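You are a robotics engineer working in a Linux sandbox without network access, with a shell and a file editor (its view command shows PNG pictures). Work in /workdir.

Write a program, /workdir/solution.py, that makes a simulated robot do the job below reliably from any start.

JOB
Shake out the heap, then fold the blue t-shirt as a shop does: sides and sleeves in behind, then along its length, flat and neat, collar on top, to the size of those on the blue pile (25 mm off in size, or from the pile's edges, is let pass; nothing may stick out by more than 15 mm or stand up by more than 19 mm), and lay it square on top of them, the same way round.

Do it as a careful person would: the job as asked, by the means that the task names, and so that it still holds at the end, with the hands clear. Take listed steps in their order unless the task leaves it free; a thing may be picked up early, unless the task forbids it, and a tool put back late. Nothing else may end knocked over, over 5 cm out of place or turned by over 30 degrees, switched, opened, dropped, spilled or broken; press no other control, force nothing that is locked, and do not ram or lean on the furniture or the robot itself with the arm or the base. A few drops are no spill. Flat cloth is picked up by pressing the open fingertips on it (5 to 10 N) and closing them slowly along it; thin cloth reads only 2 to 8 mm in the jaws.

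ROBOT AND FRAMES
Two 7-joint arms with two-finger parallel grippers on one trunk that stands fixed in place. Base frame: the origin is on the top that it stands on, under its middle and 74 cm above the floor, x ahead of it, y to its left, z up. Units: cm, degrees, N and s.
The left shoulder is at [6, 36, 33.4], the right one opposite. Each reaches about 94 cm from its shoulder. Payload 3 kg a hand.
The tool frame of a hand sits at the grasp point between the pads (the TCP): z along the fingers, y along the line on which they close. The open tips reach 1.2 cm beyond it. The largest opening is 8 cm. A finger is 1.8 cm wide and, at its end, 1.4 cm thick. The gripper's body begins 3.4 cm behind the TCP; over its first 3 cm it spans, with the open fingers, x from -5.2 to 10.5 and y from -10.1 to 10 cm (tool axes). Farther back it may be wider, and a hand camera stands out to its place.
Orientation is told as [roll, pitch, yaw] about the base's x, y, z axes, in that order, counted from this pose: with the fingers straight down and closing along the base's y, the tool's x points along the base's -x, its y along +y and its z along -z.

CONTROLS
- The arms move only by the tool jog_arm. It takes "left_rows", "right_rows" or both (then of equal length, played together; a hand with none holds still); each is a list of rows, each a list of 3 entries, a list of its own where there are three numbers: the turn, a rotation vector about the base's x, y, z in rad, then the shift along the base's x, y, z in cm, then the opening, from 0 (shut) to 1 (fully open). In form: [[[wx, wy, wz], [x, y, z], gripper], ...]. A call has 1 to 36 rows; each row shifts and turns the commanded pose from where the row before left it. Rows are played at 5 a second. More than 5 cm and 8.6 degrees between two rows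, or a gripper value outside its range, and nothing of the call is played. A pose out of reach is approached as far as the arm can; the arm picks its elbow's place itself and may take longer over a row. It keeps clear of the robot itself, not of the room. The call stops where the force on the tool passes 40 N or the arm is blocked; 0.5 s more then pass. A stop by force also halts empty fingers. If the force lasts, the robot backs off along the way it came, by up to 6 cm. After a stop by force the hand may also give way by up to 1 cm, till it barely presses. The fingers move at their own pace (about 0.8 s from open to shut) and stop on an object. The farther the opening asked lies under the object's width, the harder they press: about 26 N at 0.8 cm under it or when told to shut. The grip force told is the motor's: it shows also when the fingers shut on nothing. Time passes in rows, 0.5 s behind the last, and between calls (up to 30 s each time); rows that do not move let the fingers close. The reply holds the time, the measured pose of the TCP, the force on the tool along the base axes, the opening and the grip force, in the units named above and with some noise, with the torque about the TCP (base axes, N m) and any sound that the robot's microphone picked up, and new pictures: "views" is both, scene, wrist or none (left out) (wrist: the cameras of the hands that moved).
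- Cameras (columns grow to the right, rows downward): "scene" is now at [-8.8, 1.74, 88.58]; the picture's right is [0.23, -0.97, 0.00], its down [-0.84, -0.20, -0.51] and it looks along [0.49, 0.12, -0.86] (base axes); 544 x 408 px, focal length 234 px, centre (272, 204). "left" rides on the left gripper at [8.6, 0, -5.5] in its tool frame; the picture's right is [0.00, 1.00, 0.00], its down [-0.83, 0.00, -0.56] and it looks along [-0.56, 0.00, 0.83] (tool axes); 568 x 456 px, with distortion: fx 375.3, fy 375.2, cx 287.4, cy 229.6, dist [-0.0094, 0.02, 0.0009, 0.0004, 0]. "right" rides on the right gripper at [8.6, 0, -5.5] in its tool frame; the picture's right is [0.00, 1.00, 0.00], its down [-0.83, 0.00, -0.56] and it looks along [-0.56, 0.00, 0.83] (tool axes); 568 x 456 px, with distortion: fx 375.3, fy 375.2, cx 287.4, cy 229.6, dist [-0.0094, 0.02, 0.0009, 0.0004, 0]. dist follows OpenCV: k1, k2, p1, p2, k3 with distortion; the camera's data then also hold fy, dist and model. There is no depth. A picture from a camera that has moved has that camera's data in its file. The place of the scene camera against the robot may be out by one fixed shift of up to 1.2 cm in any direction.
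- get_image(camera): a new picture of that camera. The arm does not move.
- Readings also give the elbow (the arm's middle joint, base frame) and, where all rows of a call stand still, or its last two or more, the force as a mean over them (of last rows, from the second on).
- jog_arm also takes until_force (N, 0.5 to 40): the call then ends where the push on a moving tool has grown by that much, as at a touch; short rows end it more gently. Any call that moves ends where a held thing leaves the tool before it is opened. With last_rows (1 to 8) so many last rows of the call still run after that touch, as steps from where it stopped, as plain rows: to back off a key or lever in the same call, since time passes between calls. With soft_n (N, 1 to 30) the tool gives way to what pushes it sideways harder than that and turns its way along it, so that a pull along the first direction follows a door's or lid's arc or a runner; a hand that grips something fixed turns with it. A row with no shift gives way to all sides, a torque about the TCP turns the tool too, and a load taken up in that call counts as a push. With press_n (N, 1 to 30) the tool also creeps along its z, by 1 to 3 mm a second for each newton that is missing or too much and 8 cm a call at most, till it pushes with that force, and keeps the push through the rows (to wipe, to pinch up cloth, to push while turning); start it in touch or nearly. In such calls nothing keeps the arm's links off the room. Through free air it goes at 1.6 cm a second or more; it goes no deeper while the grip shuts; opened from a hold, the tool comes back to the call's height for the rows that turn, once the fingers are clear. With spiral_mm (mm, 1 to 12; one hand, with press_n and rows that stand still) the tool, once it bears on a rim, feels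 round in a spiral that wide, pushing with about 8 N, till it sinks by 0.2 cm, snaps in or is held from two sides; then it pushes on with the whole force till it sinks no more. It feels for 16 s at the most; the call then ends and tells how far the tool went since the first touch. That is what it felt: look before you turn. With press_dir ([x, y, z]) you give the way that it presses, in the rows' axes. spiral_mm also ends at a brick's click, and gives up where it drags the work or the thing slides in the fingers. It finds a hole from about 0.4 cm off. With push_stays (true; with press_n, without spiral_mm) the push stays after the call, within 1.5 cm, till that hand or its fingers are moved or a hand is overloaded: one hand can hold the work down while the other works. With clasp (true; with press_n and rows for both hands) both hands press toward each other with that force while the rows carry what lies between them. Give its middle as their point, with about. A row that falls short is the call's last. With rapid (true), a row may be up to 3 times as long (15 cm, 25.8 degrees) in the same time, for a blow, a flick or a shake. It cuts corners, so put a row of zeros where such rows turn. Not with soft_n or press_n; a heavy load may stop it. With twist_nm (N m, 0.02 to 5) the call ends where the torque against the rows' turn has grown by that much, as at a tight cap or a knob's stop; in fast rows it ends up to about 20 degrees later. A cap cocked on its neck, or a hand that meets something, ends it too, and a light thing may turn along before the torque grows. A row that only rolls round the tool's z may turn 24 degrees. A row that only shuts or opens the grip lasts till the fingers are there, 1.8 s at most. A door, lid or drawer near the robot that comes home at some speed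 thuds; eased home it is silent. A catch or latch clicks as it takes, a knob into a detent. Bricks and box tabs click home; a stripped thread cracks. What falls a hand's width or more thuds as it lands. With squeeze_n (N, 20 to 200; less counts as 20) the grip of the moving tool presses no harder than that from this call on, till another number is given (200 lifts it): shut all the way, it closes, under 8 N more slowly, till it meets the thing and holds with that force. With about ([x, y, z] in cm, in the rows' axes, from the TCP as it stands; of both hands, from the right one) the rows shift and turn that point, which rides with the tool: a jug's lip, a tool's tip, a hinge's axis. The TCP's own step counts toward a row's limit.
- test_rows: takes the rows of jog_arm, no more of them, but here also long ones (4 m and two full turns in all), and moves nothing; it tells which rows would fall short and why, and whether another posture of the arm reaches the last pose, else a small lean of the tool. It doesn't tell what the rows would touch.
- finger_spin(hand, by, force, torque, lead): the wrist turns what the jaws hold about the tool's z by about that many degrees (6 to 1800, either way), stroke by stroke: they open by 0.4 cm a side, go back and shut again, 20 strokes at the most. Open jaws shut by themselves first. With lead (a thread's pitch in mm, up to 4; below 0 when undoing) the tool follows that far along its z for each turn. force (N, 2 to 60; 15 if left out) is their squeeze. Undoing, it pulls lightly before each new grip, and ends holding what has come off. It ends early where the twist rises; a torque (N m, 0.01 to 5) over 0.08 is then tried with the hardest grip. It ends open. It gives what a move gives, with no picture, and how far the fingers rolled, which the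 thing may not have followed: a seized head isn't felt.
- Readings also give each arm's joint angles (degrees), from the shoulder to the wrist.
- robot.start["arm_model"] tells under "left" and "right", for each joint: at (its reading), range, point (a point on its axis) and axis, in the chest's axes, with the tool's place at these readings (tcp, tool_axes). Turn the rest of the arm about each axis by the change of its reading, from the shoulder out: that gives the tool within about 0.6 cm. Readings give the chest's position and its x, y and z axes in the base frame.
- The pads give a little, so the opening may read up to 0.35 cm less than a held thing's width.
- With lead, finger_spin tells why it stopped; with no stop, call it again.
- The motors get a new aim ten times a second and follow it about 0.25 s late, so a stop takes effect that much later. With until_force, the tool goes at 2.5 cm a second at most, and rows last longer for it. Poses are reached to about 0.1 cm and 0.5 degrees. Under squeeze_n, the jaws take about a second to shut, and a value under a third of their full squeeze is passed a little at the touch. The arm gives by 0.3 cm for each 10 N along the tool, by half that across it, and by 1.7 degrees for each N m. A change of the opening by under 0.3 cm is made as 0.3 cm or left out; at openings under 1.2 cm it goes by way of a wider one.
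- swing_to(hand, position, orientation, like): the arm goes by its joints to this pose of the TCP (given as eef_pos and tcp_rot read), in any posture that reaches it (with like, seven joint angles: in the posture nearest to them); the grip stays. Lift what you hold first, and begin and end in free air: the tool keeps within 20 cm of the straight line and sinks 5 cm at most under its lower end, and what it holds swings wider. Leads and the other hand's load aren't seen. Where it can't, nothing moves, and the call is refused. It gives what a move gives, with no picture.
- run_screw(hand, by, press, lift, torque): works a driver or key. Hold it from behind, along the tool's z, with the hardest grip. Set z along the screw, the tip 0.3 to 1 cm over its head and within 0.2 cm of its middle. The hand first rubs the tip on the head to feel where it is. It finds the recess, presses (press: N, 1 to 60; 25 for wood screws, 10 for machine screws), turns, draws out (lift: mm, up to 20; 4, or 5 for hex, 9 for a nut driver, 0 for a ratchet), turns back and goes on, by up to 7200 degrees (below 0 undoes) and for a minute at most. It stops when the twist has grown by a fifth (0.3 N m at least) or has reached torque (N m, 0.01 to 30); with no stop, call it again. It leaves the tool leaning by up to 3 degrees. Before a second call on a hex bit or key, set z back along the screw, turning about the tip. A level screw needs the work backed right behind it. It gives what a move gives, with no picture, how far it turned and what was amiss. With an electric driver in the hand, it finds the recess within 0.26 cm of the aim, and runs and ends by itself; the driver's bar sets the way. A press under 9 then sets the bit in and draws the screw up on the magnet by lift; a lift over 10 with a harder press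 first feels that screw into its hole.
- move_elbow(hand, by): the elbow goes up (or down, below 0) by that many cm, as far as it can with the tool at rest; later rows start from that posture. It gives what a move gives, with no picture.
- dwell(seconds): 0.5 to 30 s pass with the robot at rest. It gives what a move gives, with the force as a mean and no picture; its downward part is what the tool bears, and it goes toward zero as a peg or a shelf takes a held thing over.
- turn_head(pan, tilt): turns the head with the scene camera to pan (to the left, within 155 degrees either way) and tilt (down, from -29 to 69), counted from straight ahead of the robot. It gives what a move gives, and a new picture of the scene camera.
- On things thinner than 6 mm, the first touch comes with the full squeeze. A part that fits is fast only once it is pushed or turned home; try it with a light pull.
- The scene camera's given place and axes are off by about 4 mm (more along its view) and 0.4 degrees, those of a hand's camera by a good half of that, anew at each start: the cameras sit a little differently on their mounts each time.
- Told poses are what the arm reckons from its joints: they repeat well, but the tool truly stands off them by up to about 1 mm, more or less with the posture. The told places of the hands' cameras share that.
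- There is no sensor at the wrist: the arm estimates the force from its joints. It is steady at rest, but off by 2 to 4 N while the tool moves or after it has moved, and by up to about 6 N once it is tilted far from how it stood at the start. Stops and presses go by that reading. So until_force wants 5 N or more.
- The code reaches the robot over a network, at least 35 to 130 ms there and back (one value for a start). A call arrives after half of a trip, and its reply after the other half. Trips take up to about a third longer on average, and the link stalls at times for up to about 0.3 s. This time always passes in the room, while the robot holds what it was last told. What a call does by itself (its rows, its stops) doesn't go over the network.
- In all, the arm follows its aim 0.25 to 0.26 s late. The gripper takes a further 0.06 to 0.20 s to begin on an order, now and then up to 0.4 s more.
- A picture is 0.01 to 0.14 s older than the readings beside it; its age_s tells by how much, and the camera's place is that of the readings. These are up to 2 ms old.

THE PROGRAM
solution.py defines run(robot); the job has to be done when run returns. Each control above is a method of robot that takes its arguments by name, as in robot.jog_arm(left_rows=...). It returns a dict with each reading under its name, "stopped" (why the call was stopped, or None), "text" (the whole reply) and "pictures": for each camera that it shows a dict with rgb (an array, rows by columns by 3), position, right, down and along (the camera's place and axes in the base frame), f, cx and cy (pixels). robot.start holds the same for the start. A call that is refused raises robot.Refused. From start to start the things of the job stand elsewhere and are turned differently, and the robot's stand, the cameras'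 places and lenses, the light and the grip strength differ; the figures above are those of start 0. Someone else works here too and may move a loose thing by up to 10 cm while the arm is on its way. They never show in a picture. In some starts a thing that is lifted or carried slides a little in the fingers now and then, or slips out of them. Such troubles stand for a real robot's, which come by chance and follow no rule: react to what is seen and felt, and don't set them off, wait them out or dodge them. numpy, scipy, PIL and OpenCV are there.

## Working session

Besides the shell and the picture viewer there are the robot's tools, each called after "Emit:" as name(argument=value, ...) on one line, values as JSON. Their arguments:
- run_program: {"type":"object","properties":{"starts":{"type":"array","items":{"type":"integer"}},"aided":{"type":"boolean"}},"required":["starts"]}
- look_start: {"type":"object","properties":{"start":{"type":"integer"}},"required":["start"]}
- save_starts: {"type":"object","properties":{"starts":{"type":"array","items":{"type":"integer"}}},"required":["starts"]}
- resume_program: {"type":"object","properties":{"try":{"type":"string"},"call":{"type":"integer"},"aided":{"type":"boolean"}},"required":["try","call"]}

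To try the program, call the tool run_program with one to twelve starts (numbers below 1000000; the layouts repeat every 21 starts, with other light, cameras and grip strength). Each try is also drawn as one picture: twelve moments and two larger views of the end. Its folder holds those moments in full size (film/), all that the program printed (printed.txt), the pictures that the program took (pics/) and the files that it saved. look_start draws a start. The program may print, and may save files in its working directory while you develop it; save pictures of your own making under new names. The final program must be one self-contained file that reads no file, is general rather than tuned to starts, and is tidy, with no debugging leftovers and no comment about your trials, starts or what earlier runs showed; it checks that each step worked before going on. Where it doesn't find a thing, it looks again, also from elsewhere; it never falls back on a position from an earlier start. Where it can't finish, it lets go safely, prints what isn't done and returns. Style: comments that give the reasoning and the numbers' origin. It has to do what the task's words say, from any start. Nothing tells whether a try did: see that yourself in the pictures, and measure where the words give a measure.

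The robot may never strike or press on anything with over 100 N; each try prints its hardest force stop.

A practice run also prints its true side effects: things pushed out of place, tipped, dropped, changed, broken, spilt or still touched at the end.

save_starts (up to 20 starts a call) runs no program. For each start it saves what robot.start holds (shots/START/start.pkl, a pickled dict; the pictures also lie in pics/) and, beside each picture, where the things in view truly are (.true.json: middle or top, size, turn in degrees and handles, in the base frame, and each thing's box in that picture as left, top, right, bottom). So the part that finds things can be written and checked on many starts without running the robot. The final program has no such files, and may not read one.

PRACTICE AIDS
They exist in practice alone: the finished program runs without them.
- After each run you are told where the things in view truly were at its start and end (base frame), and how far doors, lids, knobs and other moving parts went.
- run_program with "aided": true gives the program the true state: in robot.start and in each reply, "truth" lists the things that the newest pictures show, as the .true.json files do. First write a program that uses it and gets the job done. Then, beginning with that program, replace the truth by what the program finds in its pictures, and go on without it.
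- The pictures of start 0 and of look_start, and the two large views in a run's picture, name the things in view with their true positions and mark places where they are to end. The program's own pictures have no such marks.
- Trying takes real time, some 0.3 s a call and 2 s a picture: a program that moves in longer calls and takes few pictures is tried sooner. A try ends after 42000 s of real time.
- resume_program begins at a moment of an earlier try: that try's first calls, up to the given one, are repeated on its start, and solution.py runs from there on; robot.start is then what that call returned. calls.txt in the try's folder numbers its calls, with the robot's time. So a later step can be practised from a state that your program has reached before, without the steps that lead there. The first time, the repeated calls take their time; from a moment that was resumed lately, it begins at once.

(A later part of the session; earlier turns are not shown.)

```bash
cd /workdir; ls; wc -l src/*.py; cat src/d_cloth.py
```

```text
armstart.py
core.py
dry7.py
dry8.py
exp3.py
exp4.py
exp5.py
exp6.py
exp7.py
exp8.py
hang.py
holds.py
hs.py
hv.py
kin.py
lg
lib0.py
lib1.py
lib2.py
lib3.py
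lib4.py
log.txt
lp.py
mk
mock.py
montage.py
ov.py
ov2.py
ov3.py
picks.py
pics
pile.py
pile2.py
pk.py
prof.py
pushes.py
pushes19.py
res1.py
res2.py
runs
sc.py
shots
solution.py
src
src_017
src_018
src_019
src_020
src_021
src_022
src_023
st.py
start0
stereo.py
sv.py
t
tr.py
util.py
wd.py
  376 src/a_robot.py
  112 src/b_see.py
  230 src/c_pile.py
  500 src/d_cloth.py
   17 src/pushtest.py
   94 src/shim.py
 1329 total
# ---------------------------------------------------------------- handling cloth

def pinch(bot, targets, opening, roomy=False):
    """Press the open fingertips on the cloth and close them; targets is {hand: (TCP, tool axes)}.
    The tips reach 1.2 cm past the TCP and the arm gives 0.3 cm for 10 N, so a TCP at 1.2 to 1.6,
    by the cloth's thickness, presses with 5 to 10 N."""
    poses = {}
    for h, (p, R) in targets.items():
        # Lean only about the closing line, so that both fingers touch, and keep their edges' height.
        R = bot.arm[h].eased(np.add(p, [0, 0, 3]), R, axis=R[:, 1], roomy=roomy)
        poses[h] = np.add(p, [0, 0, 1.2 * (-R[2, 2] - 1) + 0.9 * abs(R[2, 0])]), R
    bot.move(**{h: (p + [0, 0, 7], R, opening) for h, (p, R) in poses.items()}, **FAST)
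    # Slowly over the last 2 cm, or the touch is a blow; then shut by 1 cm a row, sinking a trace.
    steps = [(z, opening) for z in (2, 1.2, 0.7, 0.35, 0.1, 0, 0)]
    steps += [(-0.01 * k, g) for k, g in enumerate(np.arange(opening - 0.12, 0.15, -0.12), 1)]
    steps.append((steps[-1][0], 0))
    if bot.move(**{h: [(p + [0, 0, z], R, g) for z, g in steps] for h, (p, R) in poses.items()}, ease=False, touch=True):
        bot.jog(poses, [0.1, 0])  # too much cloth under the tips: ease off, and shut


def pinch_corner(bot, hand, p, R):
    pinch(bot, {hand: (p, R)}, 1.0, roomy=True)
    bot.check_hold([hand])


def pinch_through(bot, targets, opening, least, inward):
    """Pinch with both hands. A hand that reads less than it should has caught only the upper
    layers: it tries again with a wider bite, shifted by inward. Gives how often each did."""
    shifts = both(lambda h: 0)
    for _ in range(3):
        pinch(bot, targets, opening)
        bot.jog(targets, [0.8, 0, 0, 0])  # the reading settles only once the tips are off the table
        targets = {h: (np.add(p, inward[h]), R) for h, (p, R) in targets.items()
                   if bot.state[h + '_opening'] < least[h]}
        if not targets or max(shifts.values()) == 2:
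            break
        bot.move(**{h: [(None, None, opening), (None, None, opening)] for h in targets})
        shifts.update({h: shifts[h] + 1 for h in targets})
        opening = min(opening + 0.22, 1)
    bot.check_hold()
    return shifts


def shake(bot, hands, views='none'):
    bot.jog(hands, [-11, 0, 11, 0] * 2, rapid=True, views=views)
    bot.check_hold(hands)


def widen(bot, span, **options):
    """Draw the hands apart along y to that span, or till the cloth is taut; gives the span reached.
    8 N is twice the error of the force reading, and stretches the knit by about 4 cm."""
    more = (span - bot.pos('left')[1] + bot.pos('right')[1]) / 2
    bot.move(**both(lambda h: (bot.pos(h) + [0, SIDE[h] * more, 0], None, 0)),
             step=0.5, ease=False, touch=True, until_force=8, **options)
    bot.check_hold()
    return bot.pos('left')[1] - bot.pos('right')[1]


def release(bot, opening, *shifts):
    """Open no wider than needed and leave by these shifts, so as not to disturb the cloth."""
    at = both(bot.pos)
    bot.move(**both(lambda h: [(None, None, opening)] + [(at[h] + s, None, opening) for s in shifts]), ease=False)


def withdraw(bot):
    """After a failure: set down what is held, and take the arms up to where they began."""
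    start, at = bot.robot.start, both(bot.pos)
    back = max(0, np.mean([at[h][0] for h in HANDS]) - 40)  # so that nothing falls over the far edge
    down = {h: ([at[h][0] - back, at[h][1], min(at[h][2], 20)], bot.rot(h), 0) for h in HANDS if bot.holds(h)}
    for step in (lambda h: down.get(h, (None, None, None)),
                 lambda h: (None, None, 1),
                 lambda h: ([*bot.pos(h)[:2], max(bot.pos(h)[2], 22)], bot.rot(h), 1)):
        try:
            bot.move(**both(step), touch=True)
        except Failed:
            continue
    waiting = [h for h in HANDS if not bot.swing(h, start, start[h + '_joint angles'])]
    for h in waiting:  # the other arm may have been in its way
        bot.swing(h, start, start[h + '_joint angles'])


# ---------------------------------------------------------------- shaking out

SIDE_SPAN = 54.6  # hem corner to sleeve corner along one side, just taut, with the lead below
LONG_SPAN = 74.0  # draws the diagonal taut, which is the longest way across the shirt
LEAD = 10.0  # the sleeve's corner stands out this far past the side seam, so it is held higher


def pick_up(bot):
    """Take the loose shirt by the tip that lies farthest from its middle. Gives the hand."""
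    for elsewhere in (None, (39, 35), (30, -15)):
        things = (look(bot, elsewhere, 1.0) if elsewhere else survey(bot, 1.0)).things(bot.pile)
        if things and things[0].sum() * CELL ** 2 > 250:  # even a tight heap covers more
            break
    else:
        raise Failed('the shirt was not found')
    points = MAP[things[0]]
    middle = points.mean(0)
    points = points[(points[:, 0] > 18) & (points[:, 0] < 56) & (np.abs(points[:, 1] + 2) < 38)]  # in reach
    if not len(points):
        raise Failed('the shirt lies out of reach')
    spot, way = corner(points, points[np.argmax(np.linalg.norm(points - middle, axis=1))] - middle)
    hand = 'right' if spot[1] < 23 else 'left'
    R = tool(nearest_angle(way + 90, -45 * SIDE[hand], 180))
    parked = {'left': ([47, 42, 40], across('left'), 1), 'right': ASIDE}
    bot.move(**{**parked, hand: ([40, 12 * SIDE[hand], 28], R, 1)}, **FAST)
    bot.move(**{hand: ([*spot, 20], R, 1)}, **FAST)
    pinch_corner(bot, hand, [*spot, 1.45], R)
    return hand


def take_lowest(bot, hand):
    """Shake the shirt from one hand and trail it over the table. The tip that hung lowest is a
    corner, and the other hand takes it."""
    s, other, p = SIDE[hand], OTHER[hand], bot.pos(hand)
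    middle = 0 if hand == 'right' else -10  # keeps the shirt off the pile
    bot.move(**{hand: [([max(p[0], 36), 0.7 * p[1], max(p[2], 35)], None, 0),
                       ([46, middle - 10 * s, 80], across(hand, 10, 65), 0)],
                other: [(None, None, 1), ([47, -33 * s, 36], across(other), 1)]}, **FAST)
    shake(bot, [hand])
    bot.move(**{hand: ([46, middle + 38 * s, 40], across(hand, -10, 10), 0),
                other: ([46, middle - 18 * s, 30], across(other, 0, -10), 1)}, views='wrist')
    bot.check_hold([hand])
    points = View(bot.state['pictures'][other], 0.5).shirt(bot.pile)[0]
    spot, way = corner(points, [-0.1, -s])
    pinch_corner(bot, other, [*spot, 1.3], tool(nearest_angle(way, 90 * s, 180)))


def hold_up(bot):
    """Stretch the shirt between the hands, shake it, and tell from its outline how it is held.
    Gives that, and how far below the hands the corner hangs that is to be taken next."""
    def hands(span, lead=0, middle=0):
        return both(lambda h: ([47, middle + SIDE[h] * span / 2, 60 + lead * (h == 'right')], across(h, -12, 20), 0))

    apart = np.linalg.norm(bot.pos('left') - bot.pos('right'))
    bot.move(**hands(np.clip(apart - 1, 26, 50)), rapid=True, step=7, turn=14)
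    span = widen(bot, LONG_SPAN)
    long = span > 62  # a side is taut at 61 or less, a diagonal at 67 or more
    bot.move(**(hands(span - 3) if long else hands(min(span - 2, SIDE_SPAN), LEAD, -3)))
    shake(bot, HANDS, views='scene')
    depth, ink = hanging_outline(bot)
    lowest = depth.max()

    def at(percent, within=4):
        return np.median(depth[percent - within:percent + within + 1])

    # Between the sleeves hangs the hem, level, over two thirds of the span.
    if span > 57 and lowest > 40 and (depth > 0.85 * lowest).sum() > max(50, 0.87 * (depth > 0.6 * lowest).sum()):
        return 'sleeves', at(50)
    # Under a diagonal hangs the free sleeve, whose end makes a step of 20 cm on the hem's side.
    steps = depth[6:] - depth[:-6]
    left, right = steps[20:40].max(), -steps[55:75].min()
    if long and lowest > 32 and max(left, right) > 15:
        return 'diagonal' if left > right else 'mirrored', lowest
    # Under a side hangs the body's width of 48, then the other sleeve, then the shoulders.
    if not long and span > 49 and 30 < at(37, 12) < 51 and lowest > 55 and depth.argmax() > 55 and at(90) > 40:
        return 'side, front' if ink > 0.008 else 'side, back', at(30, 10)  # the print is 3 to 6 % of the front
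    return 'other', lowest


def change_corner(bot, hand, toward, depth):
    """Trail the shirt's lower edge onto the table, so that it points toward the robot or away from
    it. While the other hand keeps the shirt up, this one lets go and takes the corner that reaches
    farthest that way."""
    s, y = SIDE[hand], both(lambda h: bot.pos(h)[1] - SIDE[h])
    if toward[0] < 0:
        x = 25 if hand == 'right' else 29  # the lowest point touches down here, still within reach
        stations = [(x, depth + 4, -42), (x + 3, depth - 3, -42), (50, max(depth + x - 49, 6), -15)]
        eye, yaw = ([36, 6 * s + 11 * toward[1], 32], tool(-80 * s, -20, 14 * s), 1), -45 * s
    else:
        stations = [(47, depth + 4, -12), (44, depth - 3, -15), (28, max(depth - 19, 20), -42)]
        eye, yaw = ([49, 10 + 10 * s, 32], tool(-80 * s, 0, 14 * s), 1), -120 * s
    bot.move(**both(lambda h: [([x, y[h], z], across(h, lean, 10), 0) for x, z, lean in stations]))
    bot.check_hold([OTHER[hand]])
    bot.move(**{hand: [(None, None, 1), (bot.pos(hand) + [0, 0, 8], None, 1), eye]}, views='wrist', **FAST)
    points = View(bot.state['pictures'][hand], 0.5).shirt(bot.pile)[0]
    points = points[s * (points[:, 1] - y[OTHER[hand]]) > 12]  # what rises to the other hand is no corner
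    if not len(points):
        raise Failed('no corner lies on the table')
    spot, way = corner(points, toward)
    pinch_corner(bot, hand, [*spot, 1.3], tool(nearest_angle(way, yaw, 90)))


# For each hold: the hand that changes, and the direction that singles out its next corner. The way
# leads from either diagonal to both sleeves, on to the last diagonal, and on to a side. A hem corner
# that was pinched on its back would later be laid down folded over. Only under the sleeves or a side
# is it known which face of it comes to lie on top, so the left hand takes its last grip from there.
# Under a diagonal the sleeve hangs behind the hem, and so is trailed away from the robot.
NEXT = {'mirrored': ('right', (-1, -0.6)), 'diagonal': ('left', (1, 0.35)), 'sleeves': ('left', (-1, 1)),
        'last diagonal': ('right', (1, 0.35)), 'side, back': ('left', (1, 1))}


def shake_out(bot):
    """Work from whatever the hands hold to the side hold with the print toward the robot."""
    took, mishaps = [], 0  # the hands in the order in which they took hold
    source = {}  # for each hand, the hold from which it took its corner
    if all(bot.holds(h) for h in HANDS):  # a grip left from a failed fold is not at a corner
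        bot.move(left=(None, None, 1))
    for _ in range(16):  # twice the longest regular way
        try:
            holding = [h for h in HANDS if bot.holds(h)]
            source = {h: source.get(h) for h in holding}
            if not holding:
                took.append(pick_up(bot))
            elif len(holding) == 1:
                took.append(OTHER[holding[0]])
                take_lowest(bot, holding[0])
            else:
                hold, depth = hold_up(bot)
                if hold == 'side, front' and len(set(took)) == 2:
                    return
                if hold == 'diagonal' and source['left'] in ('sleeves', 'side, back'):
                    hold = 'last diagonal'
                hand, toward = NEXT.get(hold, (None, None))
                if hand is None or took[-3:] == [hand] * 3:  # one grip is poor: renew them, the older first
                    bot.move(**{OTHER[took[-1]]: (None, None, 1)})
                    continue
                took.append(hand)
                change_corner(bot, hand, toward, depth)
                source[hand] = hold
            mishaps = 0
        except Failed as why:
            print('Taking hold again:', why)
            mishaps += 1
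            if mishaps > 1:
                withdraw(bot)
    raise Failed('the shirt could not be shaken out')


# ---------------------------------------------------------------- folding

FAR_EDGE = 53.5  # of the folded shirt; the table ends at 57
SPREAD = 2.5  # by which the strip widens as it is folded and carried, when its bends open


def lay_face_up(bot):
    """Let the lower part sink onto the table near the robot, and draw the held side out from there.
    That lays the far half flat, which is where the fold line is."""
    y, lead, end = both(lambda h: bot.pos(h)[1]), {'left': 0, 'right': LEAD}, {'left': 50, 'right': 54.5}
    bot.move(**both(lambda h: [([22, y[h], 57 + lead[h]], across(h, -40, 10), 0),
                               ([22, y[h], 32 + lead[h]], across(h, -42, 5), 0),
                               ([22 + lead[h] / 2, y[h], 25 + lead[h] / 2], across(h, -42, 5), 0),
                               ([end[h] - 8, y[h], 10], across(h, -30), 0),
                               ([end[h], y[h] - 0.6 * SIDE[h], 3], across(h, -25), 0)]))  # slack, or it snaps back
    bot.check_hold()
    release(bot, 0.5, [2, 0, 3], [3, 0, 12])


def fold_line(bot):
    """The ends of the line on which the far side folds. The body is 48 wide and the pile 27.5, so at
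    the hem the line runs 10.2 inside the side seam. The shoulder has no such edge and lies askew:
    there the line passes 23.5 from the sleeve's outer corner, along the shoulder's outline."""
    points, lines = survey(bot, 0.3).shirt(bot.pile)
    if not lines:
        raise Failed('the print does not face up')
    hem = points[points[:, 0] > 35, 1].max(initial=-99)
    seam = np.median([extent(points, 1, hem - d)[1] for d in range(5, 18)])
    cuff = points[np.argmax(points @ [1, -0.3])]
    ring = points[np.abs(np.linalg.norm(points - cuff, axis=1) - 23.5) < 0.3]
    bot.require(seam > 46 and cuff[0] > 49.5 and cuff[1] < hem - 42, 'the side was not laid flat')
    return {'left': np.array([seam - 10.2, extent(points, 0, seam - 10.2)[1]]), 'right': ring[ring[:, 1].argmin()]}


def flare(bot):
    """How far the strip's near edge stands out from a straight line, as the head sees it."""
    points = View(bot.state['pictures']['scene'], 1.0).shirt(bot.pile)[0]
    return np.median([extent(points, 1, y)[0] for y in range(-30, 0, 2)]) - points[points[:, 1] > -30, 0].min()


def fold_sides(bot):
    """Lift the shirt by the fold line: the far side and sleeve drop behind. Lower it toward the
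    robot till just the folded width still hangs, so that the near side and sleeve lie face down,
    and lay the front over them."""
    opening = 0.58  # gathers 4.6 cm: enough to hold both layers, little enough for a sharp fold
    ends = fold_line(bot)
    # At the hem, the back may end short of the front. Both together read 3 mm or more, one 2.5.
    spots = {'left': [*ends['left'] - [0, 3], 1.2], 'right': [*ends['right'] + [0, 1.6], 1.3]}
    bot.move(**both(lambda h: ([*spots[h][:2], 22], across(h), opening)), **FAST)
    shifts = pinch_through(bot, both(lambda h: (spots[h], across(h))), opening, {'left': 0.27, 'right': 0.13},
                           both(lambda h: (0, -1.5 * SIDE[h], 0)))

    # The bends of the two folds take up 2.8 cm of what hangs, and the later steps give 2.5 of it back.
    near, hanging = FAR_EDGE - bot.pile.width - 0.7, bot.pile.width + 0.3

    def way(span, *stations):
        return both(lambda h: [([x, -7 + SIDE[h] * span / 2, z - dip * (h == 'left')], across(h, lean), 0)
                               for x, z, lean, dip in stations])

    # The hem hangs 10 less than the sleeve. Its hand dips early, so that it too trails the right way.
    def lay(dip):
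        return [(near + 15, hanging + 16, -20, 8.5 + dip), (near + 1.5, hanging + 4.5, -35, 0),
                (near - 2, hanging, -40, 0), (near + 4, hanging - 6, -40, 0),
                (near + hanging - 6, 6, -30, 0), (near + hanging, 2.4, -30, 0)]

    top = (near + 23, 52, -5, 0)
    bot.move(**way(np.linalg.norm(bot.pos('left') - bot.pos('right')), (42, 25, -10, 0), top))
    bot.prepare(**way(60, top, *lay(0)))
    span = widen(bot, 63.4 - 1.5 * sum(shifts.values()), views='scene')  # the line's 68, less the ends beyond the pinches
    # The hem hangs straight down, by 38, only if its back was caught along with its front.
    bot.require(np.median(hanging_outline(bot)[0][2:7]) > 30, 'the hem was not caught by both layers')
    for dip in (0, 1.5, 3):
        if dip:
            bot.move(**way(span - 0.7, (near + 21, 25, -15, 0), top))
            shake(bot, HANDS)
        bot.move(**way(span - 0.7, *lay(dip)), views='scene')
        bot.check_hold()
        if flare(bot) < 1.3:
            break
    release(bot, 0.35, [2.5, 0, 0.3], [5, 0, 1.5], [5, 0, 12])


def see_strip(bot):
    """Check the strip. Gives the half that is to lie on top, as a rectangle as wide as the strip
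    is at the fold, and where the print begins in it."""
    points, lines = survey(bot, 1.0).shirt(bot.pile)
    pile = bot.pile
    ys = np.arange(points[:, 1].min() + 8, points[:, 1].max() - 3)
    if len(ys) < 40 or not lines:
        raise Failed('the sides were not folded in')
    slope, x = np.polyfit(ys, [extent(points, 1, y).mean() for y in ys], 1)
    axis = Rect((x, 0), heading((slope, 1)))
    points, ink = axis.local(points), axis.local(np.vstack(lines))
    collar, hem = points[:, 0].min(), points[:, 0].max()
    length = pile.length + 0.3  # the fold's bend takes up the rest
    widths = [np.ptp(extent(points, 0, collar + d)) for d in np.arange(8, length)]
    bot.require(abs(np.median(widths) + SPREAD - pile.width) < 2, 'the shirt is not as wide as the pile')
    bot.require(np.abs(points[:, 1]).max() < np.median(widths) / 2 + 2, 'a corner sticks out at the side')
    bot.require(62 < hem - collar < 2 * length + 2, 'the shirt does not lie at its full length')
    bot.require(abs(ink[:, 1].min() + ink[:, 1].max()) / 2 < 3, 'the print is not in the middle')
    edges = extent(points, 0, collar + length)
    top = Rect(axis.at(collar + length / 2, edges.mean()), axis.angle, length, np.ptp(edges))
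    return top, print_start(ink) - [collar + length / 2, edges.mean()]


def print_start(ink):
    """The middle of the print's upper edge, in the axes that its points are given in."""
    return np.array([np.percentile(ink[:, 0], 1), np.mean(np.percentile(ink[:, 1], [1, 99]))])


def by_the_sides(rect, width, near, shifts=None):
    """Poses for holding a folded shirt of that width by its two sides, at a place along the
    rectangle: 1.6 cm inside the near side, and 2.2 inside the far one, whose lower layers end
    sooner. The hands lean apart to make room for their bodies, and both cameras face away from
    the robot."""
    def pose(hand, along, z, lean=0, stretch=0):
        side, inside = (1, 1.6) if hand == near else (-1, 2.2)
        apart = 5 if hand == near else 20 if hand == 'right' else 12
        return (np.r_[rect.at(along, side * ((width + stretch) / 2 - inside)), z] + (shifts[hand] if shifts else 0),
                tool(rect.angle + 90, *(lean * rect.u - side * apart * rect.v)), 0)
    return pose


def take_by_the_sides(bot, pose, along, z, opening):
    """Here the shirt is four to six layers thick, which read 5 mm or more. Gives by how much
    each hand had to move inward to get them."""
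    bot.move(**both(lambda h: (pose(h, along, 24)[0] + [0, 14 * SIDE[h], 0], pose(h, along, 24)[1], opening)), **FAST)
    bot.move(**both(lambda h: (*pose(h, along, 16)[:2], opening)), **FAST)
    inward = both(lambda h: 0.035 * (pose(OTHER[h], along, z)[0] - pose(h, along, z)[0]))  # 0.8 cm
    shifts = pinch_through(bot, both(lambda h: pose(h, along, z)[:2]), opening, both(lambda h: 0.47), inward)
    return both(lambda h: shifts[h] * inward[h])


def leave_by_the_sides(bot, way):
    bot.check_hold()
    try:
        release(bot, 0.5, [0, 0, 0], [*way, 4], [*way, 9])
        bot.move(**both(lambda h: (bot.pos(h) + [0, 14 * SIDE[h], 9], None, 1)), **FAST)
        bot.move(left=([48, 30, 40], tool(-30, -10), 1), right=ASIDE, **FAST)
    except Failed:  # the arms were in each other's way; the shirt is none the worse for it
        withdraw(bot)


def fold_length(bot, top):
    """Lift the strip by the fold and carry that over the collar, which draws the hem half in.
    Coming back on an arc about the collar lays the upper half flat over it. The hem half is left
    doubled; it straightens when the shirt is drawn onto the pile."""
    fold = top.length / 2
    shifts = take_by_the_sides(bot, by_the_sides(top, top.width, 'left'), fold, 1.4, 0.85)  # a wide bite
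    pose = by_the_sides(top, top.width, 'left', shifts)
    bot.move(**both(lambda h: [pose(h, fold, 6, 0, 0.6), pose(h, fold - 22, 24, -30 * (h == 'left'), 1)]))
    bot.check_hold()
    bot.move(**both(lambda h: [pose(h, fold - back, z, -15, 1) for back, z in ((14, 24), (5.5, 14), (-1, 3))]))
    leave_by_the_sides(bot, top.u)


def see_packet(bot, top):
    """Check the folded shirt on the table. Gives its fold, as a rectangle of no length."""
    points = look(bot, top.centre + [0, 14], 2.0).shirt(bot.pile)[0]
    packet = Rect.around(points, top.angle)
    bot.require(abs(packet.length - top.length) < 4 and packet.width < bot.pile.width + 3,
                'the shirt did not fold cleanly along its length')
    points = top.local(points)
    sides = np.median([extent(points, 0, points[:, 0].max() - d) for d in (4, 5, 6, 7)], axis=0)
    ends = [np.median([extent(points, 1, side + s * d)[1] for d in (2, 3, 4)]) for side, s in zip(sides, (1, -1))]
    skew = np.degrees(np.arctan2(ends[0] - ends[1], np.ptp(sides) - 6))
    return Rect(top.at(np.mean(ends), sides.mean()), top.angle + skew, 0, np.ptp(sides))


def draw_onto_pile(bot, fold):
    """Take the folded shirt by its fold and draw it up the pile's collar end and along the pile.
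    Held 24 cm up, the hem half hangs straight, and the last 10 cm of both halves still keep to
    the surface, whose drag pulls the layers straight."""
    opening, pile = 0.65, bot.pile
    bite = 0.4 - 4 * opening  # one finger comes down just on the fold
    shifts = take_by_the_sides(bot, by_the_sides(fold, fold.width, 'right'), bite, 1.6, opening)
    start, over = (by_the_sides(rect, fold.width, 'right', shifts) for rect in (fold, pile))
    bot.move(**both(lambda h: [start(h, bite + 1, 6, 0, 0.6), over(h, -22, 24, 0, 1)]))
    bot.check_hold()
    end = pile.length / 2 - 3.2  # the fold unfurls this far ahead of the fingers
    stations = ((-3, 24, 0), (7.5, 17, 5), (end, PILE_TOP + 3, 15))
    bot.move(**both(lambda h: [over(h, *station, 1) for station in stations]), step=3)
    leave_by_the_sides(bot, pile.u)


def check_stack(bot, print_place):
    """The shirt has the pile's colour, so its place on the pile is told by its print, and what
    sticks out by the outline of both."""
    pile = bot.pile
    look(bot, pile.centre, STACK_TOP)
    edges, face = (View(bot.state['pictures']['left'], z) for z in (STACK_TOP, PILE_TOP + 2.5))
    stack = max(edges.things(), key=lambda thing: (pile.outside(MAP[thing]) < 0).sum(), default=None)
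    ink = MAP[face.ink & (pile.outside(MAP) < 0)]
    if stack is None or len(ink) < 50:
        raise Failed('the shirt is not seen on the pile')
    bot.require(pile.outside(MAP[stack]).max() < 2.3, 'the shirt sticks out over the pile')
    bot.require(np.abs(print_start(pile.local(ink)) - print_place).max() < 2.5, 'the shirt is not square on the pile')
    bot.outline = outline(stack, pile)


def clear_pile(bot):
    """Take a badly laid shirt away from the pile, and let it down in a heap on the right. It is
    taken by what lies beside the pile, or else from on top."""
    R = across('right')
    for along in (-8, 0, 8):
        beside = [thing for thing in survey(bot, 1.0).things(bot.pile) if thing.sum() * CELL ** 2 > 150]
        x, y, z = *bot.pile.at(along, 0), PILE_TOP + 1.5
        if beside:
            x, y, z = *MAP.reshape(-1, 2)[ndi.distance_transform_edt(beside[0]).argmax()], 1.5
        try:
            bot.move(left=([47, 55, 40], across('left'), 1), right=([x, y, 22], R, 1), **FAST)
            pinch_corner(bot, 'right', [x, y, z], R)
            bot.move(right=[([max(x, 36), y, 35], None, 0), ([46, 0, 80], across('right', 10, 65), 0),
                            ([38, -24, 68], across('right', 0, 30), 0), ([40, -24, 14], across('right', -25), 0)])
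            bot.check_hold(['right'])
            bot.move(right=[(None, None, 1), (None, None, 1), ASIDE])
            return
        except Failed as why:
            print('Taking the shirt off again:', why)
            withdraw(bot)
    raise Failed('the shirt could not be taken off the pile')


# ---------------------------------------------------------------- the job

ATTEMPTS = 4


def fold_and_stack(bot):
    if bot.home:  # the pile is in the way of the unfolded shirt
        see_pile(bot, PILE_TOP)
        return_pile(bot, PILE_TOP)
    shake_out(bot)
    lay_face_up(bot)
    fold_sides(bot)
    top, print_place = see_strip(bot)
    fold_length(bot, top)
    fetch_pile(bot, see_packet(bot, top))
    fold = see_packet(bot, top)
    try:
        draw_onto_pile(bot, fold)
        check_stack(bot, print_place)
    except Failed:
        withdraw(bot)
        clear_pile(bot)
        raise


def run(robot):
    bot, undone, z = Bot(robot), [], PILE_TOP
    try:
        bot.call('turn_head', pan=0, tilt=55)  # takes in the table and a shirt held up over it
        find_pile(bot)
        for attempt in range(1, ATTEMPTS + 1):
            bot.flaws = undone if attempt == ATTEMPTS else None
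            try:
                fold_and_stack(bot)
                z = STACK_TOP
                break
            except Failed as why:
                print(f'Attempt {attempt} failed: {why}')
                if bot.home or attempt == ATTEMPTS or not any(bot.holds(h) for h in HANDS):
                    withdraw(bot)
        else:
            undone.append('the shirt is not folded and laid on the pile')
        if bot.home:
            return_pile(bot, z)
    except Failed as why:
        undone.append(str(why))
        withdraw(bot)
    print('Not done: ' + '; '.join(undone) if undone else 'The shirt lies folded on the pile.')
```

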